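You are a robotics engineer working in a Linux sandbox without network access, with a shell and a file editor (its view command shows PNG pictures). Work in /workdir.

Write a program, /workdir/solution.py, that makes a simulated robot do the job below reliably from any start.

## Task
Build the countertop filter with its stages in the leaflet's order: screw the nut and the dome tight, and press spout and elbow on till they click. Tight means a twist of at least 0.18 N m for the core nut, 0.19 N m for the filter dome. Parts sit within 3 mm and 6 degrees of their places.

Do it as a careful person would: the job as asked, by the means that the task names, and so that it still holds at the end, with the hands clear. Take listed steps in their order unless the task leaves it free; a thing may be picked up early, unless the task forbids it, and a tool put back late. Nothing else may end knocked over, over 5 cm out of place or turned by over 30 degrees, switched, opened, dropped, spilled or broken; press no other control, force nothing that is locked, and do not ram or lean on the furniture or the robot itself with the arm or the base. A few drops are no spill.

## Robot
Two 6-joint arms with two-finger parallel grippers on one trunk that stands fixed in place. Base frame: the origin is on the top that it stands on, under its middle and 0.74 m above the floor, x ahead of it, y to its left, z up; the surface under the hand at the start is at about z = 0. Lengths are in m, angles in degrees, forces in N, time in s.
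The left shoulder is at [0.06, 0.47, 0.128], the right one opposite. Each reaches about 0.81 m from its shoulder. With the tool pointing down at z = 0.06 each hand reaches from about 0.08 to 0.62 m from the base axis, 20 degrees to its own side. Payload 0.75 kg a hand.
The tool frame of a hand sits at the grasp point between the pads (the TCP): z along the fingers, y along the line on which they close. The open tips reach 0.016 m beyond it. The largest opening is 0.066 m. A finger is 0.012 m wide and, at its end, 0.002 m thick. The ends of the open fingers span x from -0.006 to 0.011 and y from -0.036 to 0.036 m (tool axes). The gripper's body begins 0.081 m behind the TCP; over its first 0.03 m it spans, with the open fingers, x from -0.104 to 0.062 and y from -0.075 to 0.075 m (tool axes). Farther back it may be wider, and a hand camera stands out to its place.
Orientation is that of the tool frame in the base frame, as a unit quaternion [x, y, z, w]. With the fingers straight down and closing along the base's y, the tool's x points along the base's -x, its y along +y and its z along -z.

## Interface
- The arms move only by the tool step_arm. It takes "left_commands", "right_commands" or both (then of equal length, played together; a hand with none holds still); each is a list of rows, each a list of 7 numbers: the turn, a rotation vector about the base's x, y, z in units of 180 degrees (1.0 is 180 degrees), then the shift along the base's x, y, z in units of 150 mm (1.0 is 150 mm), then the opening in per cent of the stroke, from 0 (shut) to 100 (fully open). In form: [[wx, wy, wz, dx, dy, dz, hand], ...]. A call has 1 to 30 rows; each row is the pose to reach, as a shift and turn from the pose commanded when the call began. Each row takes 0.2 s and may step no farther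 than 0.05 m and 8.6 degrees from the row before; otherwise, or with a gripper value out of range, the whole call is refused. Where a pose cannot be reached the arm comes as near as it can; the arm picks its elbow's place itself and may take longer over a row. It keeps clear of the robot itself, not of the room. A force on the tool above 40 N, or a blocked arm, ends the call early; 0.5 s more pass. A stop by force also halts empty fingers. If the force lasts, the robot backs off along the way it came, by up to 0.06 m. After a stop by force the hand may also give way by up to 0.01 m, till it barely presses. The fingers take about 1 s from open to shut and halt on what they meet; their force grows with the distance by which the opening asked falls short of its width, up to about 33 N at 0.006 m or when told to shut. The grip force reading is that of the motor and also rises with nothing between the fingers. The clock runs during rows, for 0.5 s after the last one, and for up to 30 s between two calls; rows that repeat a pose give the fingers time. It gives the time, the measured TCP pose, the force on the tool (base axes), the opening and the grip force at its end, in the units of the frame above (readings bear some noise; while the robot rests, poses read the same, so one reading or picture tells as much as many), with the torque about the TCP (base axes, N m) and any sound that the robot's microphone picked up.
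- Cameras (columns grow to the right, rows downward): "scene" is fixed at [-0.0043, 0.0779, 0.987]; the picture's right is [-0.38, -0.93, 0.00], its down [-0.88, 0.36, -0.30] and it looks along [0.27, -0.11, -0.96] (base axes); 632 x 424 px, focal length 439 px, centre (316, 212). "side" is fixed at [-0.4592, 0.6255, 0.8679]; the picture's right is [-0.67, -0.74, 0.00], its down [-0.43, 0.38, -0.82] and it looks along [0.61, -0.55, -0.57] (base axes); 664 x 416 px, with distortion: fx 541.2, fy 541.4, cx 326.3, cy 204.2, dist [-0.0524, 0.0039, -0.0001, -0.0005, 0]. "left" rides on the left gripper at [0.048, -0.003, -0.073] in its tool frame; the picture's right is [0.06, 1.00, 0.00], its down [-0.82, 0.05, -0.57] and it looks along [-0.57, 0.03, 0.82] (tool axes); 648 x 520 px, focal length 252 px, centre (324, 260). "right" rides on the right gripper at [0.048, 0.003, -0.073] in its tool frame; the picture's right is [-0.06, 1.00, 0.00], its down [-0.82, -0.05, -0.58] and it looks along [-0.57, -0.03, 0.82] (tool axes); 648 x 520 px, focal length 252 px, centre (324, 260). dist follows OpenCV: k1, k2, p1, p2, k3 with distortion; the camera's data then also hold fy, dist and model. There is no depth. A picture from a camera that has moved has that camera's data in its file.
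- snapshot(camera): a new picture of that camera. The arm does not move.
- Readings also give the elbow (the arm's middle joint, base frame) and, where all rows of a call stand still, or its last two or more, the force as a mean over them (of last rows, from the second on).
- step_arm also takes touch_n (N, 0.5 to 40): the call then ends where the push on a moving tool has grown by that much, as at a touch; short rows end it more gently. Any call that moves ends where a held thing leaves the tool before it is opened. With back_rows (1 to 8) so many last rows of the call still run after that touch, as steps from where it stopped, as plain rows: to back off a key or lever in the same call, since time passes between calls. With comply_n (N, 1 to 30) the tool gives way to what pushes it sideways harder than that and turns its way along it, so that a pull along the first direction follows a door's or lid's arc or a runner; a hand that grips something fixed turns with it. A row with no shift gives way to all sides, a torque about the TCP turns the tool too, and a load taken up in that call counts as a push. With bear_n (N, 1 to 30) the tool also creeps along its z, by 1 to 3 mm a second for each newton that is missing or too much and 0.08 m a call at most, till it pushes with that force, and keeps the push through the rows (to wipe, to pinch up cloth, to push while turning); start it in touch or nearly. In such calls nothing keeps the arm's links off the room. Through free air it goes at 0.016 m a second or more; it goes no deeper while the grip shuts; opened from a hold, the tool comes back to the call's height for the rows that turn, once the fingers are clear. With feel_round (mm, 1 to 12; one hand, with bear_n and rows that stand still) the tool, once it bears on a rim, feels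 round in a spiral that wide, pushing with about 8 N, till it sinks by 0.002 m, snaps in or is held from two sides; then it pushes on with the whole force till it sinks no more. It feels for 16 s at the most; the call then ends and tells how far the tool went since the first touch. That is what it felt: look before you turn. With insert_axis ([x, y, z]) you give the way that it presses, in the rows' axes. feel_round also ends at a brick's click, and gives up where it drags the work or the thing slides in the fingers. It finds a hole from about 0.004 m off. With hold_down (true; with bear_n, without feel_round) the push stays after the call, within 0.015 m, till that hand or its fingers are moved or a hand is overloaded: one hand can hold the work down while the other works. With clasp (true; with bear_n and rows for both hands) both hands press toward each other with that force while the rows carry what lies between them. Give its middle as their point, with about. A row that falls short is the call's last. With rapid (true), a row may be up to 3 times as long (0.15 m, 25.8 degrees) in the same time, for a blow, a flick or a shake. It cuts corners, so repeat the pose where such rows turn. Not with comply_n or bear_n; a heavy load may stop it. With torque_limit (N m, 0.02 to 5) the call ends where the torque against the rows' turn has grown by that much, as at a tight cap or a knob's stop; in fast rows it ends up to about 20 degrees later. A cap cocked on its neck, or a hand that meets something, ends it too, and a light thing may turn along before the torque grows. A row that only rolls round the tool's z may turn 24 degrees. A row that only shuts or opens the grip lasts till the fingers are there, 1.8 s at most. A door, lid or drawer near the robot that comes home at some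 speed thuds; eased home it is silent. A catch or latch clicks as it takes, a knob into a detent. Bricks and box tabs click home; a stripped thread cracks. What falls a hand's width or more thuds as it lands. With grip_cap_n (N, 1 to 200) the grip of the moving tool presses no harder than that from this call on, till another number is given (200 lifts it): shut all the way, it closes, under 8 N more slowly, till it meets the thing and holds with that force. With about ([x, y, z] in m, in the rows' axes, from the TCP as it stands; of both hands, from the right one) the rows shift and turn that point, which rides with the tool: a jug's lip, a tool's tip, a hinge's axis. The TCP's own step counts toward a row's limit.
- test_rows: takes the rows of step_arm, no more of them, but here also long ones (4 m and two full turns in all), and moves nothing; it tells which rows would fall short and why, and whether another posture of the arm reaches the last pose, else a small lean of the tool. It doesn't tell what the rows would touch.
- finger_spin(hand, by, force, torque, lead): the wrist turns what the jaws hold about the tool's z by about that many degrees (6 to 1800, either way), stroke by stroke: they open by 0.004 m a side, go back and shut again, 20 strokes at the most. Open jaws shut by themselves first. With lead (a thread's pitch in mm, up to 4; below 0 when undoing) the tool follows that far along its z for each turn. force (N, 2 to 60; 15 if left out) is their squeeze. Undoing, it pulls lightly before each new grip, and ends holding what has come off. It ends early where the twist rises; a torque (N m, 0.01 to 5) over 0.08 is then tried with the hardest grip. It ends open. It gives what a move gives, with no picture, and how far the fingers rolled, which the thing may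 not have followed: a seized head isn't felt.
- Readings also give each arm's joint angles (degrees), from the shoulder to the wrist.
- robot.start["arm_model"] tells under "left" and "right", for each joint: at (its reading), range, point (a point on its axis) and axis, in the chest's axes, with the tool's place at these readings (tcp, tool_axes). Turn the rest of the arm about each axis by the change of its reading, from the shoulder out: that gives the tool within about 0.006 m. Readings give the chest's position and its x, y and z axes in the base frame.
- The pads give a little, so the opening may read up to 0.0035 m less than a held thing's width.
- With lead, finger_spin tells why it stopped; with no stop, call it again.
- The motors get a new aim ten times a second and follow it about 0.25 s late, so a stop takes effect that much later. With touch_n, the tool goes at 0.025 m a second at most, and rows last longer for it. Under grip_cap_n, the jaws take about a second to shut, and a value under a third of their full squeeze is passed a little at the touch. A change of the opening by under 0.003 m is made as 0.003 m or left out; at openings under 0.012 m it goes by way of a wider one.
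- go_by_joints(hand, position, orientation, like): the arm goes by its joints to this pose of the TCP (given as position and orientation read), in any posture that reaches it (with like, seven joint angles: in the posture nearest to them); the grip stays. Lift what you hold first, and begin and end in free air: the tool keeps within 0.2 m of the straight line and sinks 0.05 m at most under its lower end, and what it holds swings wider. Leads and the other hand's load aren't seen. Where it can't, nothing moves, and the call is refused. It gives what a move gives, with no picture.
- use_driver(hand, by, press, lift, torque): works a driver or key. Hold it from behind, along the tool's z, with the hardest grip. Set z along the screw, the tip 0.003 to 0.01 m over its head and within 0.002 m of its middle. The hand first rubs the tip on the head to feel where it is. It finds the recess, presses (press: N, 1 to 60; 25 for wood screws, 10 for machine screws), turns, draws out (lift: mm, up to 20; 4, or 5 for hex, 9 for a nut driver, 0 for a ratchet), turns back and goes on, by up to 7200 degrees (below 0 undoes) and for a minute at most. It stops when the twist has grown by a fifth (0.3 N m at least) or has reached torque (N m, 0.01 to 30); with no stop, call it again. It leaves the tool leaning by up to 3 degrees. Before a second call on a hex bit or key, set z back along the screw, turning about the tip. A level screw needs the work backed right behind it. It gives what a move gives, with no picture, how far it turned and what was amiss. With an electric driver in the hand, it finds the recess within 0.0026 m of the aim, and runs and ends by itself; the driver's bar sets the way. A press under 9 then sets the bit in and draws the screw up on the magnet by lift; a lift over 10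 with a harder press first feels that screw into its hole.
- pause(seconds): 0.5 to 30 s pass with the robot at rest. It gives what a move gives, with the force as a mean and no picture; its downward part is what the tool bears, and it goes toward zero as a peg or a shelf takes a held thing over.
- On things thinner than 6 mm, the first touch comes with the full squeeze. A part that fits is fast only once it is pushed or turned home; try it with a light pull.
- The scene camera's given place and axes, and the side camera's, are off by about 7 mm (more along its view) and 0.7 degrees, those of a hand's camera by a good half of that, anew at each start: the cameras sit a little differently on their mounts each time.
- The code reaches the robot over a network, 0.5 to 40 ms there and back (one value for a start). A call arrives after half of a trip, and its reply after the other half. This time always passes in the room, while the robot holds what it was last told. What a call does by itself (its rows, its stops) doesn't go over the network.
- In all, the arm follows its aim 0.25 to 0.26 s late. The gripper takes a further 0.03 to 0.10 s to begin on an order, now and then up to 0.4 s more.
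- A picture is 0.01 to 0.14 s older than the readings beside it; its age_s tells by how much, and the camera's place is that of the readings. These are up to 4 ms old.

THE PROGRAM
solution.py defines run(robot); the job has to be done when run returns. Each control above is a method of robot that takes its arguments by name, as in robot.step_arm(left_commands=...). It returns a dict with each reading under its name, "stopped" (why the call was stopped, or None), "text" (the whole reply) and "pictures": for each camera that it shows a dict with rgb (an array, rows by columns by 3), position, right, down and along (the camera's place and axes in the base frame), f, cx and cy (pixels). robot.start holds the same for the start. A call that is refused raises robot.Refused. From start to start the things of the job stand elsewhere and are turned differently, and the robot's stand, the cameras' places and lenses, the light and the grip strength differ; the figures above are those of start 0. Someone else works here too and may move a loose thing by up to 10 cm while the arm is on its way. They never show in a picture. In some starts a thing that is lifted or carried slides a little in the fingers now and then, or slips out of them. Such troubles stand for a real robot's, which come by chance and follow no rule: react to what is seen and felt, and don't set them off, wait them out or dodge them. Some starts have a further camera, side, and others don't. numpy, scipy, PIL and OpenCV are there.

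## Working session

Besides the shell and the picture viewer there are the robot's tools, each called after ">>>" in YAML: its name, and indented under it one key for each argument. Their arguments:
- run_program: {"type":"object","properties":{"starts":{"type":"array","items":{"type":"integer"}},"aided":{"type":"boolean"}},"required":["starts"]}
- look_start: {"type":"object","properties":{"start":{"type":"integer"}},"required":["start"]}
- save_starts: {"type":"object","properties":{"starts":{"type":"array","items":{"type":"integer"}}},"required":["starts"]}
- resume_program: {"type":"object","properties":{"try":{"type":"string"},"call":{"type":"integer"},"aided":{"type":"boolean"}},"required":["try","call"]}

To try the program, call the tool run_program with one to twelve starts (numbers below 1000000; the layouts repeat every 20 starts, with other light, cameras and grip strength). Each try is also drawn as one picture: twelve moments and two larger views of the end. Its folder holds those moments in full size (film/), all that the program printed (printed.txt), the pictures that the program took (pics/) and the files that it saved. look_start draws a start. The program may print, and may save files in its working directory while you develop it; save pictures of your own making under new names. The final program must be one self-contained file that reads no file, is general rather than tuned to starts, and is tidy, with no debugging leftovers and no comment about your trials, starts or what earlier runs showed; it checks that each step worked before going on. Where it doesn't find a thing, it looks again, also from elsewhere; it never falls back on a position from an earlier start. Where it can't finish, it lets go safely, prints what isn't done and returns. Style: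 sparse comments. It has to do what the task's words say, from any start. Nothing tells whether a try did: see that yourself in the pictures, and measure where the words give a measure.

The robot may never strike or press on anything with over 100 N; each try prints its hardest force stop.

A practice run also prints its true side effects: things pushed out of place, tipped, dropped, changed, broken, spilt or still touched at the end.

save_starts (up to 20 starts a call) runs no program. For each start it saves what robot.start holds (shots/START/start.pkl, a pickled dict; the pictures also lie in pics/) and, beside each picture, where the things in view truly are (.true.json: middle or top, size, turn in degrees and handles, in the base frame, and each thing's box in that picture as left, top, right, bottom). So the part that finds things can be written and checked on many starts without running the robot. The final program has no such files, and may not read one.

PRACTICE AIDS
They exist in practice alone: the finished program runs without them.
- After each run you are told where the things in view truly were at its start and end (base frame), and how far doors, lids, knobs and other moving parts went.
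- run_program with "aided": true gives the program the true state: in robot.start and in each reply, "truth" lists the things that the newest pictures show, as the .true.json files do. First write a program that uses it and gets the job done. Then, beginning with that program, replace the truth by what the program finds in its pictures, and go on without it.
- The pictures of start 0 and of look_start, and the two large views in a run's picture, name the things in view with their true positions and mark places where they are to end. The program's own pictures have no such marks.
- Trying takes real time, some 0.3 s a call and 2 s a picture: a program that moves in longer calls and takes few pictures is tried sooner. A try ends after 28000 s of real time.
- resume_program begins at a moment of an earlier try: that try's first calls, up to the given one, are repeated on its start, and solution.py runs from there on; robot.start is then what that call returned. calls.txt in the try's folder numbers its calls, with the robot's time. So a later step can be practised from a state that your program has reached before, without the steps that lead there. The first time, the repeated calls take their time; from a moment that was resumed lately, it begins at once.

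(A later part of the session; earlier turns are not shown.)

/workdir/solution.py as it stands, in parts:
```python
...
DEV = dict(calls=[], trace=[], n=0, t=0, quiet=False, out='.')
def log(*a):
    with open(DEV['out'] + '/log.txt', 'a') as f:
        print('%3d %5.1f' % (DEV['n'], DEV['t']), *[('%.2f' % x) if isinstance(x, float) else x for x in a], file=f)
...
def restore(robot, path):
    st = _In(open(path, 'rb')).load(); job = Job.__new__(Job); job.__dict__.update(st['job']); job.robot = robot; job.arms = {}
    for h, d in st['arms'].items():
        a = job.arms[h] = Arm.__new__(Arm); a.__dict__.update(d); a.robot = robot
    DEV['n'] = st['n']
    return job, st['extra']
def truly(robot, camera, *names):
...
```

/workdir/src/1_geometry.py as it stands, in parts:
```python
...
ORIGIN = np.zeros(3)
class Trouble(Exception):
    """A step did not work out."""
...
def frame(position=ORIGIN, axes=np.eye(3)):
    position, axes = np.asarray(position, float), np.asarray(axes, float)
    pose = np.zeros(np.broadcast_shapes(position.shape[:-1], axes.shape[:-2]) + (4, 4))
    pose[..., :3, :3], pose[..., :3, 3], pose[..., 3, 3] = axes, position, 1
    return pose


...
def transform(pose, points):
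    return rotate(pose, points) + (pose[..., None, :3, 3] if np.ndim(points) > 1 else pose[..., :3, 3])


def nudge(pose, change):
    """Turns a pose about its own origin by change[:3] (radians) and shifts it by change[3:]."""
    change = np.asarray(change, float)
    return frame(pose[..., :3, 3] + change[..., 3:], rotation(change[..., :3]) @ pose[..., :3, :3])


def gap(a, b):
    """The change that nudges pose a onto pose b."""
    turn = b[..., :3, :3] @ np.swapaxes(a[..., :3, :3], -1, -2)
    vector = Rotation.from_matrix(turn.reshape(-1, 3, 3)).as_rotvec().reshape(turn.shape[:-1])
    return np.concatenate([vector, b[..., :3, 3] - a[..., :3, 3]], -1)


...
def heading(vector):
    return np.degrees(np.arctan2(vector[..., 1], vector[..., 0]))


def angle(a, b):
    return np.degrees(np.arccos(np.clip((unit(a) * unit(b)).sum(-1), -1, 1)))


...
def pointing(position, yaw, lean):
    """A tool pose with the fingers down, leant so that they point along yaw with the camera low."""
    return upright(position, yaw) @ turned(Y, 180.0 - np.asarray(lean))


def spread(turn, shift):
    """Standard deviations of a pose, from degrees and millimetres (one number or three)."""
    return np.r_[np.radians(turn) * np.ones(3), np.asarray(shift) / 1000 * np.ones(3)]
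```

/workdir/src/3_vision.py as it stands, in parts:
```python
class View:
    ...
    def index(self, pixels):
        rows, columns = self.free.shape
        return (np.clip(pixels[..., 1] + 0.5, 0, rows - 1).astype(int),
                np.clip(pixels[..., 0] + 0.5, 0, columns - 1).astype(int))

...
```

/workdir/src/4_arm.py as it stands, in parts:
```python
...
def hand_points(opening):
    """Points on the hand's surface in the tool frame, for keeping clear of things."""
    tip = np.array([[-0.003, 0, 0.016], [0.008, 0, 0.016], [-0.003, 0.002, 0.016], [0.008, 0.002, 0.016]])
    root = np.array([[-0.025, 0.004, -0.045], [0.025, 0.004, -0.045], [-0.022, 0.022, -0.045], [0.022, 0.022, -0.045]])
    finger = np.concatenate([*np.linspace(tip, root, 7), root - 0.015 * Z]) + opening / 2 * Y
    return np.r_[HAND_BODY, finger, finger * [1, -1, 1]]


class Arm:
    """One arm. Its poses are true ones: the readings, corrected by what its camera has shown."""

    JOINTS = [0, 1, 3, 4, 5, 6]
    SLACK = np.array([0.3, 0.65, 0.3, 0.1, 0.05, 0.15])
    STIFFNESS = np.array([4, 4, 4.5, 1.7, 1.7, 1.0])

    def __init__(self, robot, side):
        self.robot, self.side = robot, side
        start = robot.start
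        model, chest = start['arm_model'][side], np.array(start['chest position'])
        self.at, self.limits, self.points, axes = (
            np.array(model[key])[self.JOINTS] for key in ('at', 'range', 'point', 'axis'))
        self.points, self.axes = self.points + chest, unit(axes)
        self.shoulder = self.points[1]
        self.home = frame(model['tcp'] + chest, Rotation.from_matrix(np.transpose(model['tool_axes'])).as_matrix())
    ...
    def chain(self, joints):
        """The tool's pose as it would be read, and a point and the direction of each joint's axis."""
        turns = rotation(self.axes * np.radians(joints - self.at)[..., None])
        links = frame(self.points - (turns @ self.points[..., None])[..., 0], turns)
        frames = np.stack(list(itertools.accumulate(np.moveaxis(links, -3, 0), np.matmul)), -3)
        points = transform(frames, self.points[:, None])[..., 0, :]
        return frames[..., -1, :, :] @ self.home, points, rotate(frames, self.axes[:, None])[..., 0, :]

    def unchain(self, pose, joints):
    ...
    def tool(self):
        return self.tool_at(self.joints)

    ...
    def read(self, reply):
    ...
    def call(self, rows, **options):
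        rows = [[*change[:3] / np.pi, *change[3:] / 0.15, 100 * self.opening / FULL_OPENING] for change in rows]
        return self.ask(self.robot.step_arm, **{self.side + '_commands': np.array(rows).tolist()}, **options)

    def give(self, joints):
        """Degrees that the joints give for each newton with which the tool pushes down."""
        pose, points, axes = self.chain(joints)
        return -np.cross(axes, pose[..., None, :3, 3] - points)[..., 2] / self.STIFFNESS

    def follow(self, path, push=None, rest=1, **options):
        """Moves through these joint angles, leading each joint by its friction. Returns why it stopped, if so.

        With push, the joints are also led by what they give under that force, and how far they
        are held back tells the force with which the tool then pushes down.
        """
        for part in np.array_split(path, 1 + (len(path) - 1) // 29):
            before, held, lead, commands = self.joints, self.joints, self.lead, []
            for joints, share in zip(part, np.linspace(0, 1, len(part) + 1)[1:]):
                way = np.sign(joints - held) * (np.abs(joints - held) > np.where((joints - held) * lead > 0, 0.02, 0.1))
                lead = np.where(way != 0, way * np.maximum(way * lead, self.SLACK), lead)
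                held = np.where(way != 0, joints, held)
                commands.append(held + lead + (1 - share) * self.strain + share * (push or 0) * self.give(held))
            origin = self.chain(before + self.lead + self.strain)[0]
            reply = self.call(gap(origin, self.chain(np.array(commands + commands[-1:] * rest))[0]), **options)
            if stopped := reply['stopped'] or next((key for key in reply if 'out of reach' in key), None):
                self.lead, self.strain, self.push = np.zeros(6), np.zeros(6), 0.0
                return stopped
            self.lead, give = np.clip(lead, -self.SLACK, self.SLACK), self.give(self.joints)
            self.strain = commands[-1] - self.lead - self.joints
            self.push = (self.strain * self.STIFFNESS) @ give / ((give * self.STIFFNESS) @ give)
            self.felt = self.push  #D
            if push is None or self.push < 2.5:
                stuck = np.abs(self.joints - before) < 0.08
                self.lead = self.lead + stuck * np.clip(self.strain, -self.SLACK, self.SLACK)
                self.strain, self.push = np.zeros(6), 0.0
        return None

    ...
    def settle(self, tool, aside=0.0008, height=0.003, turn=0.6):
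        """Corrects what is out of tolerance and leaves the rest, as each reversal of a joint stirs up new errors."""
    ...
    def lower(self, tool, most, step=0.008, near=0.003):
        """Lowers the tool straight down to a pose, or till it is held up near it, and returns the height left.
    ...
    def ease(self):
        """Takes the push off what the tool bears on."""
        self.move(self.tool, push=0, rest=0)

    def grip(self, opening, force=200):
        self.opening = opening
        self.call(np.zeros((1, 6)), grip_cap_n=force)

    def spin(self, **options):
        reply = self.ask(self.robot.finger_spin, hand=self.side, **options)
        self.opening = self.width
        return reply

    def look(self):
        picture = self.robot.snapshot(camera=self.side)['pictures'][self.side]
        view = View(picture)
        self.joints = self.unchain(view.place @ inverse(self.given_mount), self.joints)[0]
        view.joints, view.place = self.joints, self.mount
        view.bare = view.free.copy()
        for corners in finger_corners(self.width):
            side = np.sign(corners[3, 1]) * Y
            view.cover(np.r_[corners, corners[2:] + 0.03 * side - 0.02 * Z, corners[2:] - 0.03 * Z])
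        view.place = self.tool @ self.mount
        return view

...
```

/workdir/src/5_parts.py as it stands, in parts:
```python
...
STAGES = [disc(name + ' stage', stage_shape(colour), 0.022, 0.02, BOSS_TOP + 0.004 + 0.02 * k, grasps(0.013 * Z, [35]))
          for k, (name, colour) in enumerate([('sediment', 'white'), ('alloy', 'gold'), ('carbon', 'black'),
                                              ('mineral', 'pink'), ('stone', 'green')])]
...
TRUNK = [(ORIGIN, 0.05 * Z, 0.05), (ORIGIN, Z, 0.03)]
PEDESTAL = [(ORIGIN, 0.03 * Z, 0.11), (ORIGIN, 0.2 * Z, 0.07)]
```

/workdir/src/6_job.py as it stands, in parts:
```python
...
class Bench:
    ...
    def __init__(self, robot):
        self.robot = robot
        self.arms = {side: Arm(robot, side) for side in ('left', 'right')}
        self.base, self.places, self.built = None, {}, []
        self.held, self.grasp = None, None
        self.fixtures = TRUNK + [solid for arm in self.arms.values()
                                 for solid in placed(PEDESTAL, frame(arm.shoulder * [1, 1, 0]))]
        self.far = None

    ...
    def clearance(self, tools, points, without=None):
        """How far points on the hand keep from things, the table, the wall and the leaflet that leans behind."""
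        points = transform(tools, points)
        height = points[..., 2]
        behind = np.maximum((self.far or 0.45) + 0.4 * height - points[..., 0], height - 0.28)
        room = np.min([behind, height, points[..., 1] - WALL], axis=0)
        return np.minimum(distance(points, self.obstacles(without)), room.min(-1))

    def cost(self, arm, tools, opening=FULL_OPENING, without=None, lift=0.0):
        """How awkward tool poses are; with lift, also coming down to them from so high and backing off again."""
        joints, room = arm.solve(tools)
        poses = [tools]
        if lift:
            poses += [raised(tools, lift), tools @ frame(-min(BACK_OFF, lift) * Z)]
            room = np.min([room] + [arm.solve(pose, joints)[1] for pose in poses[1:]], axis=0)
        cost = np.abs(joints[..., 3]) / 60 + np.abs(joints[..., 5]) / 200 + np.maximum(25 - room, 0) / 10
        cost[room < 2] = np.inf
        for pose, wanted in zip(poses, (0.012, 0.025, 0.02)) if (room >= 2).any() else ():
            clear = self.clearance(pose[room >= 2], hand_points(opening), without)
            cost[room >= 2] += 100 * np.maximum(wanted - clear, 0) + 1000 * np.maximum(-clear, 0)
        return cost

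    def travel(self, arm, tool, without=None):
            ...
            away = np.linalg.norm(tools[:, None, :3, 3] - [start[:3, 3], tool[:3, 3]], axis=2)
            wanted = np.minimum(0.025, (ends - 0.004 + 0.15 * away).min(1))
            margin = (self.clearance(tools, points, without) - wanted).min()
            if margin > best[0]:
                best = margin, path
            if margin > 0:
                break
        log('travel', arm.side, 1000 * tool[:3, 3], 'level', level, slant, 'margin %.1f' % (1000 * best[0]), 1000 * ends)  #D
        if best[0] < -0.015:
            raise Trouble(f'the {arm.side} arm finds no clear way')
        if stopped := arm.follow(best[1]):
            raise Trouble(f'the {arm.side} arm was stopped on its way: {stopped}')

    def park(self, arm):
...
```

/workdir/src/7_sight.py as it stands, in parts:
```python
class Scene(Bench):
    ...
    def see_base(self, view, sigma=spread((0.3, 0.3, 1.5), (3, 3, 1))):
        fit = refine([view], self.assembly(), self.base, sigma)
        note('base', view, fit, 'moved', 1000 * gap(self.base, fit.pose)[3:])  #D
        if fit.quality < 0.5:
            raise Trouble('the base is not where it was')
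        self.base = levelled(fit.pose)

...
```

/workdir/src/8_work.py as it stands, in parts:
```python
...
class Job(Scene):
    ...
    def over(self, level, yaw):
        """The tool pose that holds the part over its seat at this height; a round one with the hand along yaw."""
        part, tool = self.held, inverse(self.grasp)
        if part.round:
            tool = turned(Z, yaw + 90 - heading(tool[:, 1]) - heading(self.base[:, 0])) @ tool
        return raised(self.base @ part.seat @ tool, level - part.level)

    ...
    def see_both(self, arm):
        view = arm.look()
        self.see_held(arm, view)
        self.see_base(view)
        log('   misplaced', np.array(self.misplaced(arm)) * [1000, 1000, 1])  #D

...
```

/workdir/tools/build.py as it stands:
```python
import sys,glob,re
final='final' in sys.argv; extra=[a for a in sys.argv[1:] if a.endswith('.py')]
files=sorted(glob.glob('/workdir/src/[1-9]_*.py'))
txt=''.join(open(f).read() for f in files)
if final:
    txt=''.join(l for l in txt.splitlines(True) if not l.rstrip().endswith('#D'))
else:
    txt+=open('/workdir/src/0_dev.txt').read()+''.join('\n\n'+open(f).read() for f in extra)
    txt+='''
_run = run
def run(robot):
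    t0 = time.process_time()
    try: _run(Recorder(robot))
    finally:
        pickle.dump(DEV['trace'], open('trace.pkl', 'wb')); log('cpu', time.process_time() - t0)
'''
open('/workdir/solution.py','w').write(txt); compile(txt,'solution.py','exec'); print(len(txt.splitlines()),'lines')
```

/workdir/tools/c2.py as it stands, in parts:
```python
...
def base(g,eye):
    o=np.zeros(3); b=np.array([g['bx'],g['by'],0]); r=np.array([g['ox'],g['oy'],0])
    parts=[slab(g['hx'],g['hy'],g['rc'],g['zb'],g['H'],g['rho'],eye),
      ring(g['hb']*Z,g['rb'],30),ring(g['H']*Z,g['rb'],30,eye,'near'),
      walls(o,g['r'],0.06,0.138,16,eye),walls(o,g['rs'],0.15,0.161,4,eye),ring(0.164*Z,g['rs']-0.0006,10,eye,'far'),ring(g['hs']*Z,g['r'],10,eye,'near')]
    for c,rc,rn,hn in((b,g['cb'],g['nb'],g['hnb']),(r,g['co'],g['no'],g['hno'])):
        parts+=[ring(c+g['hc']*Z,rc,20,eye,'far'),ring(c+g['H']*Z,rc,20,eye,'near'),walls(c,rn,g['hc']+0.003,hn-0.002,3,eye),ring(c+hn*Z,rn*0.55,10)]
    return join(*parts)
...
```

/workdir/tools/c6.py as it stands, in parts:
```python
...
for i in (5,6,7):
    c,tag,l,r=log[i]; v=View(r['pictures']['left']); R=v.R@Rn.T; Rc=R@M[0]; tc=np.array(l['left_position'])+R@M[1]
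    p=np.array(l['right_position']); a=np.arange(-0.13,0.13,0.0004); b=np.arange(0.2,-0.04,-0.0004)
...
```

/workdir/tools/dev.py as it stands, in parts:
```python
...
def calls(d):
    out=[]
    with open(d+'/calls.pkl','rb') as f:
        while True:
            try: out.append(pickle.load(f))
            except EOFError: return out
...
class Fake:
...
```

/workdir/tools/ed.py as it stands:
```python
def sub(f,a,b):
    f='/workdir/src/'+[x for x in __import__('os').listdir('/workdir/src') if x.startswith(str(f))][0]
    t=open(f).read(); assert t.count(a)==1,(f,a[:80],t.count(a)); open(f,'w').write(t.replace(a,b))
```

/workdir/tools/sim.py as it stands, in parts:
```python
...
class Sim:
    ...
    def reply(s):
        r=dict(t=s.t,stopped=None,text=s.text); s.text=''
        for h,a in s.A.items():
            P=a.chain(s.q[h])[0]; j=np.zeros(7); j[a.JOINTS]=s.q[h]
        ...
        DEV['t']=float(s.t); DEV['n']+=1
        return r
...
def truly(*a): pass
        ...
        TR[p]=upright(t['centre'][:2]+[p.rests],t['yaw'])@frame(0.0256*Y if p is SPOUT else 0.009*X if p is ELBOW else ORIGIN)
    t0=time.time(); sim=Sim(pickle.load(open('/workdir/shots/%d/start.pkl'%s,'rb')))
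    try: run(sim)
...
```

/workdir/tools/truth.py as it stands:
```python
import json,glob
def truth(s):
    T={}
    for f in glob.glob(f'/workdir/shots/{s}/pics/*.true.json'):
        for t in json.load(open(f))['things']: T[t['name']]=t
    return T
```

>>> run_program:
  starts: [3,16]
  aided: true

```text
start 3: the program ran to its end; ended at 252 s after 136 calls; force stops 0; side effects: none; picture: runs/023_start3/film.png
truly, at the start (base frame, m): filter base middle [0.214, 0.047, 0.082], turned -37.0 degrees; core seal middle [0.235, 0.295, 0.014], turned 90.0 degrees; sediment stage middle [0.285, 0.23, 0.014], turned 90.0 degrees; alloy stage middle [0.195, 0.36, 0.014], turned 90.0 degrees; carbon stage middle [0.355, 0.295, 0.014], turned 90.0 degrees; mineral stage middle [0.195, 0.23, 0.014], turned 90.0 degrees; stone stage middle [0.285, 0.36, 0.014], turned 90.0 degrees; pressure plate middle [0.182, -0.144, 0.016], turned 89.0 degrees; core nut middle [0.18, -0.209, 0.011], turned -91.0 degrees; filter dome middle [0.336, -0.161, 0.086], turned -91.0 degrees; spout middle [0.306, -0.271, 0.075], turned -91.0 degrees; inlet elbow middle [0.214, -0.275, 0.021], turned -91.0 degrees; stage tray middle [0.28, 0.295, 0.007], turned -90.0 degrees; red tea towel middle [0.286, 0.525, 0.022], its own corners [[0.327, 0.507, 0.001], [0.381, 0.438, 0.044], [0.226, 0.501, 0.001], [0.287, 0.642, 0.001]], 21% lying open; dome tray middle [0.265, -0.21, 0.016], turned -91.0 degrees; countertop filter leaflet middle [0.54, 0.104, 0.133], turned -89.0 degrees
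truly, at the end (base frame, m): filter base middle [0.214, 0.047, 0.082], turned -37.0 degrees; core seal middle [0.214, 0.047, 0.04], turned 74.0 degrees; sediment stage middle [0.214, 0.046, 0.052], turned 86.0 degrees; alloy stage middle [0.195, 0.36, 0.014], turned 90.0 degrees; carbon stage middle [0.355, 0.295, 0.014], turned 90.0 degrees; mineral stage middle [0.195, 0.23, 0.014], turned 90.0 degrees; stone stage middle [0.285, 0.36, 0.014], turned 90.0 degrees; pressure plate middle [0.182, -0.144, 0.016], turned 89.0 degrees; core nut middle [0.18, -0.209, 0.011], turned -91.0 degrees; filter dome middle [0.336, -0.161, 0.086], turned -91.0 degrees; spout middle [0.306, -0.271, 0.075], turned -91.0 degrees; inlet elbow middle [0.214, -0.275, 0.021], turned -91.0 degrees; stage tray middle [0.28, 0.295, 0.007], turned -90.0 degrees; red tea towel middle [0.286, 0.525, 0.022], its own corners [[0.327, 0.507, 0.001], [0.381, 0.438, 0.044], [0.226, 0.501, 0.001], [0.287, 0.642, 0.001]], 21% lying open; dome tray middle [0.265, -0.21, 0.016], turned -91.0 degrees; countertop filter leaflet middle [0.54, 0.104, 0.133], turned -89.0 degrees
Not done: the alloy stage could not be fitted

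start 16: the program ran to its end; ended at 429 s after 280 calls; force stops 0; side effects: cf nut is still touched; cf nut does not stay where it was left; picture: runs/023_start16/film.png
truly, at the start (base frame, m): filter base middle [0.375, -0.056, 0.082], turned 97.0 degrees; core seal middle [0.287, 0.183, 0.014], turned 90.0 degrees; sediment stage middle [0.338, 0.118, 0.014], turned 90.0 degrees; alloy stage middle [0.247, 0.247, 0.014], turned 90.0 degrees; carbon stage middle [0.407, 0.183, 0.014], turned 90.0 degrees; mineral stage middle [0.248, 0.117, 0.014], turned 90.0 degrees; stone stage middle [0.337, 0.248, 0.014], turned 90.0 degrees; pressure plate middle [0.23, -0.253, 0.016], turned 90.0 degrees; core nut middle [0.229, -0.318, 0.011], turned -90.0 degrees; filter dome middle [0.385, -0.269, 0.086], turned -90.0 degrees; spout middle [0.356, -0.379, 0.075], turned -90.0 degrees; inlet elbow middle [0.264, -0.384, 0.021], turned -90.0 degrees; stage tray middle [0.332, 0.183, 0.007], turned -90.0 degrees; dome tray middle [0.314, -0.318, 0.016], turned -90.0 degrees; countertop filter leaflet middle [0.59, 0.018, 0.133], turned -89.0 degrees; red tea towel middle [0.336, 0.425, 0.022], its own corners [[0.377, 0.407, 0.001], [0.431, 0.338, 0.044], [0.276, 0.401, 0.001], [0.337, 0.542, 0.001]], 21% lying open
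truly, at the end (base frame, m): filter base middle [0.373, -0.051, 0.082], turned 97.0 degrees; core seal middle [0.373, -0.05, 0.04], turned -68.0 degrees; sediment stage middle [0.373, -0.051, 0.052], turned -43.0 degrees; alloy stage middle [0.373, -0.05, 0.072], turned -43.0 degrees; carbon stage middle [0.373, -0.05, 0.092], turned -48.0 degrees; mineral stage middle [0.373, -0.051, 0.112], turned -41.0 degrees; stone stage middle [0.373, -0.05, 0.132], turned -61.0 degrees; pressure plate middle [0.374, -0.051, 0.146], turned 91.0 degrees; core nut middle [0.374, -0.052, 0.179], turned -81.0 degrees; filter dome middle [0.385, -0.269, 0.086], turned -90.0 degrees; spout middle [0.356, -0.379, 0.075], turned -90.0 degrees; inlet elbow middle [0.264, -0.384, 0.021], turned -90.0 degrees; countertop filter leaflet middle [0.59, 0.018, 0.133], turned -89.0 degrees; stage tray middle [0.333, 0.182, 0.007], turned -90.0 degrees; red tea towel middle [0.336, 0.425, 0.022], its own corners [[0.377, 0.407, 0.001], [0.431, 0.338, 0.044], [0.276, 0.401, 0.001], [0.337, 0.542, 0.001]], 21% lying open; dome tray middle [0.315, -0.318, 0.016], turned -90.0 degrees
Not done:
```

```bash
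cd /workdir; grep -H "TROUBLE\|>>" runs/023_*/log.txt | cut -c1-220; ls runs/023_start3 runs/023_start16 | grep ck_ | tr '\n' ' '
```

```text
runs/023_start3/log.txt:104 158.4       >> step_arm ["left hand out of reach, approached as far as the arm can: row 23 (row 23: the arm would meet the robot's body; short by 0.011 m and 0.0 degrees)"]
runs/023_start3/log.txt:104 158.4 TROUBLE the left arm was stopped on its way: left hand out of reach, approached as far as the arm can
runs/023_start3/log.txt:112 182.3       >> step_arm ["left hand out of reach, approached as far as the arm can: row 24 (row 24: the arm would meet the robot's body; short by 0.008 m and 0.0 degrees)"]
runs/023_start3/log.txt:112 182.3 TROUBLE the left arm was stopped on its way: left hand out of reach, approached as far as the arm can
runs/023_start3/log.txt:120 205.5       >> step_arm ["left hand out of reach, approached as far as the arm can: row 23 (row 23: the arm would meet the robot's body; short by 0.009 m and 0.0 degrees)"]
runs/023_start3/log.txt:120 205.5 TROUBLE the left arm was stopped on its way: left hand out of reach, approached as far as the arm can
runs/023_start3/log.txt:128 228.4       >> step_arm ["left hand out of reach, approached as far as the arm can: row 23 (row 23: the arm would meet the robot's body; short by 0.014 m and 0.0 degrees)"]
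runs/023_start3/log.txt:128 228.4 TROUBLE the left arm was stopped on its way: left hand out of reach, approached as far as the arm can
runs/023_start3/log.txt:136 251.9       >> step_arm ["left hand out of reach, approached as far as the arm can: row 24 (row 24: the arm would meet the robot's body; short by 0.012 m and 0.0 degrees)"]
runs/023_start3/log.txt:136 251.9 TROUBLE the left arm was stopped on its way: left hand out of reach, approached as far as the arm can
ck_018_core_seal.pkl ck_034_core_seal_above.pkl ck_074_sediment_stage.pkl ck_090_sediment_stage_above.pkl ck_104_alloy_stage.pkl ck_124_alloy_stage_above.pkl ck_137_carbon_stage.pkl ck_154_carbon_stage_above.pkl ck_167_mineral_stage.pkl ck_183_mineral_stage_above.pkl ck_196_stone_stage.pkl ck_212_stone_stage_above.pkl ck_241_pressure_plate.pkl ck_255_pressure_plate_above.pkl ck_265_core_nut.pkl ck_280_core_nut_above.pkl ck_018_core_seal.pkl ck_033_core_seal_above.pkl ck_069_sediment_stage.pkl ck_087_sediment_stage_above.pkl ck_101_alloy_stage.pkl ck_109_alloy_stage.pkl ck_117_alloy_stage.pkl ck_125_alloy_stage.pkl ck_133_alloy_stage.pkl 
```

```bash
cd /workdir; grep "^10[1-4]" runs/023_start3/log.txt | grep -v spot | cut -c1-140; cat > /tmp/a.py <<'E'
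exec(open('/workdir/tools/dev.py').read())
L=calls('runs/023_start3'); job,_=restore(None,'runs/023_start3/ck_101_alloy_stage.pkl'); a=job.arms['left']
for i in (104,112,128):
    a.read(L[i][2]); print(a.joints, 1000*a.tool[:3,3], 'yaw',heading(a.tool[:,2]),'lean',angle(a.tool[:3,2],-Z))
    P=transform(a.tool,hand_points(0.066)); r=np.linalg.norm(P[:,:2]-a.shoulder[:2],axis=1)
    pts=a.chain(a.joints)[1]; print(' wrist',1000*(pts[4]-a.shoulder*[1,1,0]),'elbow',1000*(pts[2]-a.shoulder*[1,1,0]))
    for lo in np.arange(0,0.3,0.04):
        m=(P[:,2]>=lo)&(P[:,2]<lo+0.04)
        if m.any(): print('  z',round(lo,2),'min r %.3f'%r[m].min(),end='')
    print(' clear',job.clearance(a.tool,hand_points(0.066),STAGES[1]))
print(L[104][2]['text'][-600:])
E
python3 /tmp/a.py | cut -c1-300
```

```text
101 145.7 base q 0.85 n 198 c 0.43 [217.36  60.46   0.1 ] tilt [ 0.17 -0.03] yaw -36.8 moved [ 0.91 -0.01  0.54]
101 145.7 seated q 0.59 n 125 c 0.48 [214.74  59.24  40.63] tilt [1.66 0.16] yaw -6.0 off [-2.62 -1.23 -1.47] [ 0.29  1.66 30.82]
101 145.7 ===== alloy stage
101 145.7 travel left [152.13 407.69 201.45] level 0.13 1 margin 5.1 [26.48 30.1 ]
103 152.2 plan alloy stage (np.int64(0), np.int64(22)) 2.96
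103 152.2 travel left [204.05 378.85  51.77] level 0.11 1 margin 0.0 [33.87 13.6 ]
104 158.4       >> step_arm ["left hand out of reach, approached as far as the arm can: row 23 (row 23: the arm would meet the robot's body;
104 158.4 TROUBLE the left arm was stopped on its way: left hand out of reach, approached as far as the arm can
[   8.33   -9.58  144.01   23.74   70.86 -145.27] [208.12 382.49  61.31] yaw -140.67466616120032 lean 35.57271181167015
 wrist [220.73 -32.3  223.75] elbow [  8.77  -1.25 433.76]
  z 0.04 min r 0.131  z 0.08 min r 0.126  z 0.12 min r 0.117  z 0.16 min r 0.142  z 0.2 min r 0.140  z 0.24 min r 0.148 clear 0.03146366650596256
[   9.92   -8.75  144.4    24.06   69.18 -145.54] [206.96 378.45  55.82] yaw -141.49310649128054 lean 35.1536580254297
 wrist [219.65 -38.39 219.09] elbow [ 13.06  -2.25 433.6 ]
  z 0.0 min r 0.139  z 0.04 min r 0.131  z 0.08 min r 0.127  z 0.12 min r 0.117  z 0.16 min r 0.141  z 0.2 min r 0.142  z 0.24 min r 0.192 clear 0.03017039222319773
[   8.27   -9.14  143.74   23.15   70.87 -146.42] [209.09 384.29  60.25] yaw -141.61625814444233 lean 35.38298795677533
 wrist [222.46 -32.34 223.07] elbow [ 11.05  -1.57 433.69]
  z 0.04 min r 0.130  z 0.08 min r 0.127  z 0.12 min r 0.119  z 0.16 min r 0.140  z 0.2 min r 0.139  z 0.24 min r 0.147 clear 0.03131522402562557
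reach, approached as far as the arm can: row 23 (row 23: the arm would meet the robot's body; short by 0.011 m and 0.0 degrees)
right_position: [0.1974, -0.4597, 0.2898]
right_orientation: [-0.002, 1.0, -0.002, 0.004]
right_force: [0.4, -0.9, -0.8]
right_ft_torque: [-0.03, -0.02, -0.03]
right_opening: 0.066
right_gripper_force: 0.0
right_joint angles: [4.5, -40.3, 0.0, 112.0, -0.2, 107.9, 4.2]
right_elbow: [-0.088, -0.4821, 0.395]
left joints allow a turn about the tool's z of: [30.0, -320.0]
chest position: [-0.0001, -0.0, 0.128]
chest axes: [[1.0, 0.0, 0.0], [0.0, 1.0, 0.0], [0.0, 0.0, 1.0]]
```

```bash
cd /workdir; sed -n '/===== pressure plate$/,$p' runs/023_start16/log.txt | grep -v "spot\|settle\|lower" | cut -c1-150; grep -c lower runs/023_start16/log.txt; grep "spout" runs/023_start16/log.txt | cut -c1-120
```

```text
241 375.1 ===== pressure plate
241 375.1 travel right [ 234.86 -247.94  204.48] level 0.20 0 margin 41.0 [57.47 90.21]
243 378.3 plan pressure plate (np.int64(0), np.int64(5)) 0.90
243 378.3 travel right [ 226.16 -247.36   49.72] level 0.05 0 margin 4.0 [85.41 19.98]
245 381.3 pressure plate q 0.98 n 84 c 0.81 [ 224.38 -248.6    10.24] tilt [-0.3  -0.42] yaw -0.0 moved [-0.17  0.67  0.02]
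249 386.7 gripped 40.30 19.30
250 388.0 travel right [356.32 -62.03 194.98] level 0.20 0 margin 4.0 [35.15 15.  ]
252 392.1 held q 0.90 n 82 c 0.84 [358.2  -60.44 177.29] tilt [-0.43 -0.24] yaw -0.4 moved [ 1.12 -0.49  0.15] [ 0.51 -0.38 -0.19]
252 392.1 base q 0.79 n 281 c 0.26 [368.95 -47.66  -0.01] tilt [0.13 0.46] yaw 96.1 moved [-0.25 -0.35 -0.16]
252 392.1    misplaced [ 16.69 177.3    0.49]
255 394.9 held q 0.81 n 81 c 0.84 [369.22 -47.72 170.12] tilt [0.35 0.13] yaw -0.4 moved [-0.31 -0.23  0.54] [ 0.17  0.35 -0.02]
255 394.9 base q 0.77 n 381 c 0.15 [369.26 -47.42  -0.2 ] tilt [-0.29  0.24] yaw 96.3 moved [ 0.31  0.25 -0.19]
255 394.9    misplaced [  0.3  170.32   0.37]
255 394.9 ===== pressure plate above
265 406.9 base q 0.81 n 382 c 0.20 [369.32 -47.22  -0.28] tilt [-0.25  0.38] yaw 96.3 moved [ 0.06  0.19 -0.08]
265 406.9 seated q 0.86 n 80 c 0.76 [369.2  -47.33 142.07] tilt [-0.57  0.23] yaw -0.7 off [-0.12 -0.11  0.36] [  0.31  -0.62 -96.97]
265 406.9 ===== core nut
265 406.9 travel right [ 252.75 -286.68  196.46] level 0.20 0 margin 10.8 [35.95 79.45]
267 410.8 plan core nut (np.int64(0), np.int64(4)) 2.54
267 410.8 travel right [ 223.96 -314.38   45.69] level 0.08 0 margin 4.0 [85.76 17.36]
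269 413.7 core nut q 0.95 n 86 c 0.35 [ 224.04 -313.64    1.39] tilt [0.  0.1] yaw -0.0 moved [ 0.09  0.74 -2.8 ]
275 421.1 gripped 28.20 17.60
276 422.4 travel right [356.   -61.78 197.41] level 0.20 0 margin 1.0 [25.81 15.  ]
278 426.6 held q 0.85 n 86 c 0.36 [358.7  -59.   167.24] tilt [1.99 2.2 ] yaw 10.0 moved [0.51 0.08 0.18] [-1.05  1.18 -0.01]
278 426.6 base q 0.75 n 365 c 0.21 [369.06 -47.53  -0.04] tilt [0.03 0.32] yaw 96.0 moved [-0.26 -0.31  0.24]
278 426.6    misplaced [ 15.45 167.28   2.97]
280 428.7 held q 0.85 n 86 c 0.31 [368.98 -47.82 170.48] tilt [0.64 0.16] yaw 10.0 moved [-0.29 -0.09  0.27] [ 0.11  0.71 -0.  ]
280 428.7 base q 0.73 n 442 c 0.16 [369.17 -47.12  -0.22] tilt [-0.06  0.33] yaw 96.2 moved [ 0.11  0.41 -0.18]
280 428.7    misplaced [  0.73 170.7    0.66]
280 428.7 ===== core nut above
280 428.7 cpu 52.45
115
241 375.1 spot spout q 0.84 n 165 c 0.77 [ 379.59 -377.07    4.1 ] tilt [-2.93 -0.16] yaw -90.7
```

```bash
cd /workdir; python3 - <<'E'
exec(open('/workdir/tools/ed.py').read())
sub(5,"PEDESTAL = [(ORIGIN, 0.03 * Z, 0.11), (ORIGIN, 0.2 * Z, 0.07)]","PEDESTAL = [(ORIGIN, 0.2 * Z, 0.115)]")
sub(6,"        self.far = None","        self.far, self.shunned = None, []")
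sub(6,"""        cost[room < 2] = np.inf
""","""        for pose in self.shunned:
            apart = np.linalg.norm(gap(tools, pose).reshape(*cost.shape, 2, 3), axis=-1)
            cost += 3 * (apart < (0.35, 0.08)).all(-1)
        cost[room < 2] = np.inf
""")
sub(6,"""        if best[0] < -0.015:
            raise Trouble(f'the {arm.side} arm finds no clear way')
        if stopped := arm.follow(best[1]):
            raise Trouble(f'the {arm.side} arm was stopped on its way: {stopped}')
""","""        if stopped := 'no clear way' if best[0] < -0.015 else arm.follow(best[1]):
            self.shunned.append(tool)
            raise Trouble(f'the {arm.side} arm did not get there: {stopped}')
""")
sub(0,"    DEV['n'] = st['n']\n","    DEV['n'] = st['n']; job.__dict__.setdefault('shunned', [])\n")
E
cat > exp/n1.py <<'E'
def run(robot):
    job, ex = restore(robot, '/workdir/runs/023_start16/ck_280_core_nut_above.pkl')
    arm, yaw = job.arms['right'], ex['yaw']
    arm.lower(job.over(0.155, yaw), 5, 0.004)
    job.see_both(arm)
    truly(robot, 'right', 'nut', 'filter base', 'plate')
    arm.ease()
    for k in range(5):
        r = arm.spin(by=720, lead=1.25, torque=0.26, force=15)
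        log('spun', 1000 * arm.tool[:3, 3], arm.joints, arm.force, r['right_ft_torque'], arm.width, [x for x in r if not x.startswith(('left', 'right'))])
        truly(robot, 'right', 'nut', 'filter base')
        if 'twist' in r['text']:
            break
E
python3 tools/sim.py 2 3 2>&1 | cut -c1-250; python3 tools/build.py exp/n1.py
```

```text
Not done: 
2 calls 171 t 327 cpu 6 tight [] plans 5.62 2.80 2.97 2.67 2.33 2.25 0.78 1.63 []
Not done: 
3 calls 172 t 329 cpu 6 tight [] plans 5.71 2.99 4.11 2.94 2.75 2.37 0.79 2.58 []
1350 lines
```

>>> resume_program:
  try: "023_start16"
  call: 280
  aided: true

```text
start 16: the program ran to its end; ended at 670 s after 18 calls; force stops 0; side effects: cf stone is still touched; picture: runs/024_start16/film.png
truly, at the start (base frame, m): filter base middle [0.375, -0.056, 0.082], turned 97.0 degrees; core seal middle [0.287, 0.183, 0.014], turned 90.0 degrees; sediment stage middle [0.338, 0.118, 0.014], turned 90.0 degrees; alloy stage middle [0.247, 0.247, 0.014], turned 90.0 degrees; carbon stage middle [0.407, 0.183, 0.014], turned 90.0 degrees; mineral stage middle [0.248, 0.117, 0.014], turned 90.0 degrees; stone stage middle [0.337, 0.248, 0.014], turned 90.0 degrees; pressure plate middle [0.23, -0.253, 0.016], turned 90.0 degrees; core nut middle [0.229, -0.318, 0.011], turned -90.0 degrees; filter dome middle [0.385, -0.269, 0.086], turned -90.0 degrees; spout middle [0.356, -0.379, 0.075], turned -90.0 degrees; inlet elbow middle [0.264, -0.384, 0.021], turned -90.0 degrees; stage tray middle [0.332, 0.183, 0.007], turned -90.0 degrees; dome tray middle [0.314, -0.318, 0.016], turned -90.0 degrees; countertop filter leaflet middle [0.59, 0.018, 0.133], turned -89.0 degrees; red tea towel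 middle [0.336, 0.425, 0.022], its own corners [[0.377, 0.407, 0.001], [0.431, 0.338, 0.044], [0.276, 0.401, 0.001], [0.337, 0.542, 0.001]], 21% lying open
truly, at the end (base frame, m): filter base middle [0.373, -0.051, 0.082], turned 97.0 degrees; core seal middle [0.373, -0.051, 0.04], turned -68.0 degrees; sediment stage middle [0.373, -0.051, 0.052], turned -43.0 degrees; alloy stage middle [0.373, -0.051, 0.072], turned -43.0 degrees; carbon stage middle [0.373, -0.051, 0.092], turned -48.0 degrees; mineral stage middle [0.373, -0.051, 0.112], turned -40.0 degrees; stone stage middle [0.374, -0.051, 0.132], turned -79.0 degrees; pressure plate middle [0.374, -0.051, 0.146], turned 64.0 degrees; core nut middle [0.373, -0.051, 0.163], turned 37.0 degrees; filter dome middle [0.385, -0.269, 0.086], turned -90.0 degrees; spout middle [0.356, -0.379, 0.075], turned -90.0 degrees; inlet elbow middle [0.264, -0.384, 0.021], turned -90.0 degrees; countertop filter leaflet middle [0.59, 0.018, 0.133], turned -89.0 degrees; stage tray middle [0.333, 0.182, 0.007], turned -90.0 degrees; dome tray middle [0.315, -0.318, 0.016], turned -90.0 degrees; red tea towel middle [0.336, 0.425, 0.022], its own corners [[0.377, 0.407, 0.001], [0.431, 0.338, 0.044], [0.276, 0.401, 0.001], [0.337, 0.542, 0.001]], 21% lying open
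```

```bash
cd /workdir; cut -c1-420 runs/024_*/log.txt
```

```text
280   0.0    lower 15.71 push 0.3 [-0.02  0.65] [ 0.16 -0.64  0.04] [ -8.3 -13.   -5.6] 28.20
281 430.1    lower 11.62 push -0.0 [-0.53 -1.11] [-0.62  0.2   0.04] [11.4 14.9  5.8] 28.20
282 431.5    lower 8.46 push 0.5 [0.26 0.31] [-0.05  0.09 -0.11] [3.3 2.9 3.3] 28.20
283 432.8    lower 3.50 push 0.5 [1.25 0.42] [ 0.41 -0.07 -0.05] [-3.4 -7.1 -1.4] 28.20
284 433.9    lower 1.80 push 1.1 [1.05 0.31] [ 0.35 -0.23 -0.06] [ 8.2 12.9  4.3] 27.80
285 435.0    lower 1.73 push -0.2 [1.04 0.38] [-0.36  0.2  -0.12] [ 7.6 11.5  4.8] 27.80
286 435.0 held q 0.84 n 86 c 0.39 [368.61 -47.34 156.3 ] tilt [0.04 1.6 ] yaw 10.1 moved [ 0.41 -0.01 -0.03] [-1.96  0.18 -0.  ]
286 435.0 base q 0.72 n 425 c 0.16 [369.05 -47.19  -0.33] tilt [-0.14  0.28] yaw 96.2 moved [-0.12 -0.07 -0.12]
286 435.0    misplaced [  0.46 156.63   1.6 ]
287 435.0    TRUE filter base [0.373, -0.051, 0.082] yaw 97.00 tilt 0 [0.0, 0.164]
287 435.0    TRUE pressure plate [0.374, -0.051, 0.146] yaw 91.00 tilt 0 [0.142, 0.15]
287 435.0    TRUE core nut [0.373, -0.051, 0.164] yaw -78.00 tilt 0 [0.157, 0.171]
289 490.1       >> finger_spin ['fingers rolled: 152.0', 'strokes: 5', 'stopped: the arm has no room for the strokes']
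289 490.1 spun [368.41 -48.88 170.71] [ 53.69  33.02  52.58   0.39  90.31 165.67] [-4.4 -5.2 -1.4] [0.1, -0.2, 0.12] 0.03 ['stopped', 'text', 't', 'chest position', 'chest axes', 'fingers rolled', 'strokes', 'truth', 'pictures']
290 490.1    TRUE filter base [0.373, -0.051, 0.082] yaw 97.00 tilt 0 [0.0, 0.164]
290 490.1    TRUE core nut [0.373, -0.051, 0.164] yaw 139.00 tilt 0 [0.157, 0.171]
291 545.7       >> finger_spin ['stopped: the force on the tool changed by as much as was asked; the commanded pose is now the measured one', 'fingers rolled: 95.0', 'strokes: 2']
291 545.7 spun [370.25 -49.35 180.07] [ 53.68  34.41  48.38  -0.02  94.19 132.51] [ 2.6  3.3 -0.7] [0.13, 0.01, 0.0] 0.07 ['stopped', 'text', 't', 'chest position', 'chest axes', 'fingers rolled', 'strokes', 'truth', 'pictures']
292 545.7    TRUE filter base [0.373, -0.051, 0.082] yaw 97.00 tilt 0 [0.0, 0.164]
292 545.7    TRUE core nut [0.373, -0.051, 0.163] yaw 40.00 tilt 0 [0.156, 0.17]
293 583.1       >> finger_spin ['fingers rolled: 3.0', 'strokes: 3', 'stopped: the arm has no room for the strokes']
293 583.1 spun [367.99 -50.33 166.23] [ 53.6   33.64  52.36   0.42  90.99 175.16] [-6.6 -7.8 -1.1] [0.11, -0.16, 0.09] 0.03 ['stopped', 'text', 't', 'chest position', 'chest axes', 'fingers rolled', 'strokes', 'truth', 'pictures']
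294 583.1    TRUE filter base [0.373, -0.051, 0.082] yaw 97.00 tilt 0 [0.0, 0.164]
294 583.1    TRUE core nut [0.373, -0.051, 0.163] yaw 37.00 tilt 0 [0.156, 0.171]
295 639.4       >> finger_spin ['fingers rolled: 35.0', 'strokes: 3', 'stopped: the arm has no room for the strokes']
295 639.4 spun [369.   -49.89 153.46] [ 53.55  34.65  53.05   0.49  90.36 154.71] [4.4 5.7 0.4] [-0.11, 0.05, 0.09] 0.04 ['stopped', 'text', 't', 'chest position', 'chest axes', 'fingers rolled', 'strokes', 'truth', 'pictures']
296 639.4    TRUE filter base [0.373, -0.051, 0.082] yaw 97.00 tilt 0 [0.0, 0.164]
296 639.4    TRUE core nut [0.373, -0.051, 0.163] yaw 37.00 tilt 0 [0.156, 0.17]
297 669.6       >> finger_spin ['fingers rolled: 20.0', 'strokes: 3', 'stopped: the arm has no room for the strokes']
297 669.6 spun [369.67 -49.76 143.18] [ 53.6   34.61  55.09   0.27  88.44 125.89] [1.3 2.1 0.3] [-0.08, 0.04, 0.09] 0.04 ['stopped', 'text', 't', 'chest position', 'chest axes', 'fingers rolled', 'strokes', 'truth', 'pictures']
298 669.6    TRUE filter base [0.373, -0.051, 0.082] yaw 97.00 tilt 0 [0.0, 0.164]
298 669.6    TRUE core nut [0.373, -0.051, 0.163] yaw 37.00 tilt 0 [0.156, 0.17]
298 669.6 cpu 1.67
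```

```bash
cd /workdir; cat > /tmp/a.py <<'E'
exec(open('/workdir/tools/dev.py').read())
for d in ('023_start16','022_start1','022_start0'):
  L=calls('runs/'+d)
  for side in ('left','right'):
    a=Arm(Fake(L[0][2]),side); aim=a.reading; D=[]; q0=a.joints
    for n,k,r in L[1:]:
        if n!='step_arm' or side+'_commands' not in k: continue
        row=np.array(k[side+'_commands'][-1]); aim=nudge(aim,np.r_[row[:3]*np.pi,row[3:6]*0.15]); a.read(r)
        if r['stopped']: print('stop'); break
        D.append(a.unchain(aim,a.joints)[0]-a.joints)
    D=np.array(D); print(d,side,len(D),'start tilt',np.degrees(Arm(Fake(L[0][2]),side).reading[:2,2]),'median',np.median(D,0),'p10',np.percentile(D,10,0),'p90',np.percentile(D,90,0))
E
python3 /tmp/a.py
```

```text
023_start16 left 182 start tilt [-0.8   0.92] median [ 0.05  0.17 -0.11 -1.67 -0.56  1.37] p10 [-0.8  -1.37 -0.73 -2.46 -1.26 -0.17] p90 [0.83 0.89 0.89 0.99 0.44 2.07]
023_start16 right 39 start tilt [-0.69 -0.8 ] median [ 0.58  0.46 -0.27 -1.15 -0.66  0.87] p10 [ 0.09 -0.91 -1.03 -1.74 -1.31  0.28] p90 [ 1.03  1.87  0.62 -0.85  0.15  2.17]
022_start1 left 272 start tilt [-0.8   1.15] median [ 0.21 -0.16  0.18 -1.92 -0.64  1.47] p10 [-0.35 -1.59 -1.03 -2.71 -2.74 -1.03] p90 [0.85 1.12 1.4  0.8  0.34 2.34]
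022_start1 right 52 start tilt [-0.68 -0.8 ] median [ 0.46  0.31 -0.1  -1.22 -0.84  1.11] p10 [ 0.19 -0.45 -0.64 -1.92 -2.15  0.24] p90 [ 1.11  0.84  1.13 -0.45 -0.01  2.06]
022_start0 left 218 start tilt [-0.8   1.03] median [-0.04  0.25 -0.08 -0.63 -0.15  0.64] p10 [-0.71 -1.2  -1.17 -1.86 -0.86 -0.1 ] p90 [0.7  1.98 0.54 0.97 1.23 1.85]
022_start0 right 52 start tilt [-0.91 -1.15] median [ 0.71  0.58 -0.2  -1.57 -1.13  1.67] p10 [ 0.22 -0.32 -0.77 -2.49 -2.69  0.59] p90 [ 1.33  1.29  1.49 -0.47 -0.23  2.6 ]
```

```bash
cd /workdir; cat > /tmp/a.py <<'E'
exec(open('/workdir/tools/dev.py').read())
for s in (0,3,5,14):
    st=pickle.load(open('shots/%d/start.pkl'%s,'rb')); print(s,st['left_position'],st['left_orientation'],st['right_position'],st['right_orientation'])
for d in ('023_start16','022_start1','022_start0'):
  L=calls('runs/'+d)
  for side in ('left','right'):
    a=Arm(Fake(L[0][2]),side); rows=[];Q=[];G=[]
    r0=a.reading; q=a.joints
    for n,k,r in L[1:]:
        if n!='step_arm' or side+'_commands' not in k: continue
        row=np.array(k[side+'_commands'][-1]); a.read(r); rows.append(np.r_[row[:3]*np.pi,row[3:6]*0.15]); Q.append(a.joints); G.append(a.give(a.joints))
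    Q=np.array(Q);G=np.array(G); cum=[];P=np.eye(4)
    for r in rows: P=nudge(P,r); cum.append(P)
    cum=np.array(cum); sg=np.sign(np.diff(Q,axis=0,prepend=Q[:1]))
    def D(x):
        a0=nudge(r0,x*spread(1,5)); aims=frame(a0[:3,3]+cum[:,:3,3],cum[:,:3,:3]@a0[:3,:3]); return a.unchain(aims,Q)[0]-Q
    def res(x): return ((D(x[:6])-sg*a.SLACK-G*x[6:9].repeat((2,2,2)))/[.3,.6,.4,.15,.15,.2]).ravel()
    x=least_squares(res,np.zeros(9),loss='soft_l1').x; a0=nudge(r0,x[:6]*spread(1,5)); DD=D(x[:6])
    print(d,side,'aim0 tilt',np.degrees(a0[:2,2]),'shift',5*x[3:6],'loads',x[6:],'D med',np.median(DD,0),'sd',np.std(DD-sg*a.SLACK,0))
E
python3 /tmp/a.py
```

```text
0 [0.3061, 0.1774, 0.2466] [0.002, 1.0, 0.009, -0.007] [0.3437, -0.0732, 0.245] [-0.004, 1.0, -0.01, -0.008]
3 [0.269, 0.3731, 0.3015] [0.0, 1.0, 0.003, -0.008] [0.3003, -0.4695, 0.324] [-0.004, 1.0, -0.001, -0.008]
5 [0.3268, 0.1353, 0.2463] [0.003, 1.0, 0.008, -0.007] [0.2775, -0.0774, 0.2802] [-0.003, 1.0, -0.009, -0.004]
14 [0.3053, 0.179, 0.2467] [0.002, 1.0, 0.008, -0.007] [0.33, -0.1217, 0.2463] [-0.004, 1.0, -0.008, -0.007]
023_start16 left aim0 tilt [ 0.13 -0.16] shift [-0.78  0.21  8.7 ] loads [-7.85 -1.93 -2.74] D med [-0.22 -0.59 -0.05 -0.06 -0.04 -0.  ] sd [0.38 0.82 0.52 0.27 0.39 0.28]
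023_start16 right aim0 tilt [0.06 0.22] shift [-1.15 -0.29  7.98] loads [-9.63 -5.91 -3.31] D med [ 0.01 -0.36 -0.37  0.01 -0.08  0.08] sd [0.24 0.53 0.36 0.19 0.22 0.31]
022_start1 left aim0 tilt [-0.01 -0.09] shift [-1.2   0.56  9.89] loads [-7.75 -4.32  0.41] D med [-0.09 -0.73 -0.22  0.04  0.01 -0.02] sd [0.32 0.83 0.67 0.28 0.52 0.32]
022_start1 right aim0 tilt [0.07 0.18] shift [-0.77 -0.33  8.55] loads [-5.55 -8.07 -2.54] D med [-0.02 -0.26 -0.89 -0.   -0.07  0.08] sd [0.29 0.53 0.35 0.31 0.26 0.43]
022_start0 left aim0 tilt [-0.05  0.08] shift [-0.54  0.3   7.24] loads [-7.76 -2.7  -1.63] D med [-0.19 -0.52 -0.03 -0.07 -0.02  0.02] sd [0.3  0.91 0.68 0.47 0.4  0.29]
022_start0 right aim0 tilt [0.03 0.07] shift [-1.09 -1.16 11.34] loads [-7.51 -7.77 -3.3 ] D med [ 0.25 -0.34 -0.97 -0.03 -0.11 -0.02] sd [0.25 0.49 0.31 0.32 0.18 0.38]
```

```bash
cd /workdir; python3 - <<'E'
exec(open('/workdir/tools/ed.py').read())
sub(4,"""    def follow(self, path""","""    def aim(self, joints):
        \"\"\"The pose that has to be commanded for these joint angles, as the arm sags under its weight.\"\"\"
        return self.chain(joints - self.SAG * self.give(joints))[0]

    def follow(self, path""")
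sub(4,"    STIFFNESS = np.array([4, 4, 4.5, 1.7, 1.7, 1.0])\n","    STIFFNESS = np.array([4, 4, 4.5, 1.7, 1.7, 1.0])\n    SAG = np.array([0, 7.5, 5, 0, 0, 0])\n")
sub(4,"origin = self.chain(before + self.lead + self.strain)[0]","origin = self.aim(before + self.lead + self.strain)")
sub(4,"gap(origin, self.chain(np.array(commands + commands[-1:] * rest))[0])","gap(origin, self.aim(np.array(commands + commands[-1:] * rest)))")
t=open('src/4_arm.py').read(); i=t.index("    def spin("); j=t.index("    def look(")
t=t[:i]+'''    def roll(self, to, step=23, **options):
        """Turns the last joint alone to this angle. Returns why it stopped, if so."""
        by = to - self.joints[5]
        axis = self.aim(self.joints + self.lead + self.strain)[:3, 2]
        turns = np.radians(np.linspace(0, by, 2 + int(abs(by) / step))[1:])
        if stopped := self.call(np.outer(turns, np.r_[axis, ORIGIN]), **options)['stopped']:
            self.lead, self.strain, self.push = np.zeros(6), np.zeros(6), 0.0
        return stopped

'''+t[j:]
open('src/4_arm.py','w').write(t)
E
cat > exp/n1.py <<'E'
def run(robot):
    job, ex = restore(robot, '/workdir/runs/023_start16/ck_280_core_nut_above.pkl')
    arm, yaw = job.arms['right'], ex['yaw']
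    def tell(tag):
        log(tag, 1000 * arm.tool[:3, 3], 'tilt', np.degrees(arm.tool[:2, 2]), 'j5 %.1f' % arm.joints[5], arm.force, arm.reply['right_ft_torque'], 1000 * arm.width)
    def centre(level):
        t = arm.tool
        arm.settle(pointing(job.base[:3, 3] + (level + 0.0195) * Z, heading(t[:, 1]) - 90, 0), 0.001, 0.002, 1.0)
    arm.lower(job.over(0.154, yaw), 5, 0.005)
    tell('down'); level = 0.157; turned_ = 0
    for k in range(9):
        j = arm.joints[5]
        stopped = arm.roll(165, torque_limit=0.12); tell('fwd')
        level -= (arm.joints[5] - j) / 360 * 0.00125
        truly(robot, 'scene', 'nut')
        arm.grip(0.038)
        if stopped: break
        arm.roll(-165); tell('back')
        centre(level)
        arm.grip(0, 12)
    job.see_base(arm.look())
    for limit in (0.15, 0.22, 0.3, 0.4):
        arm.roll(0); centre(0.15); arm.grip(0); tell('grip')
        stopped = arm.roll(88, 3, torque_limit=limit); tell('fwd %.2f' % limit)
        truly(robot, 'right', 'nut', 'filter base')
        arm.grip(0.038)
E
python3 tools/build.py exp/n1.py
```

```text
1372 lines
```

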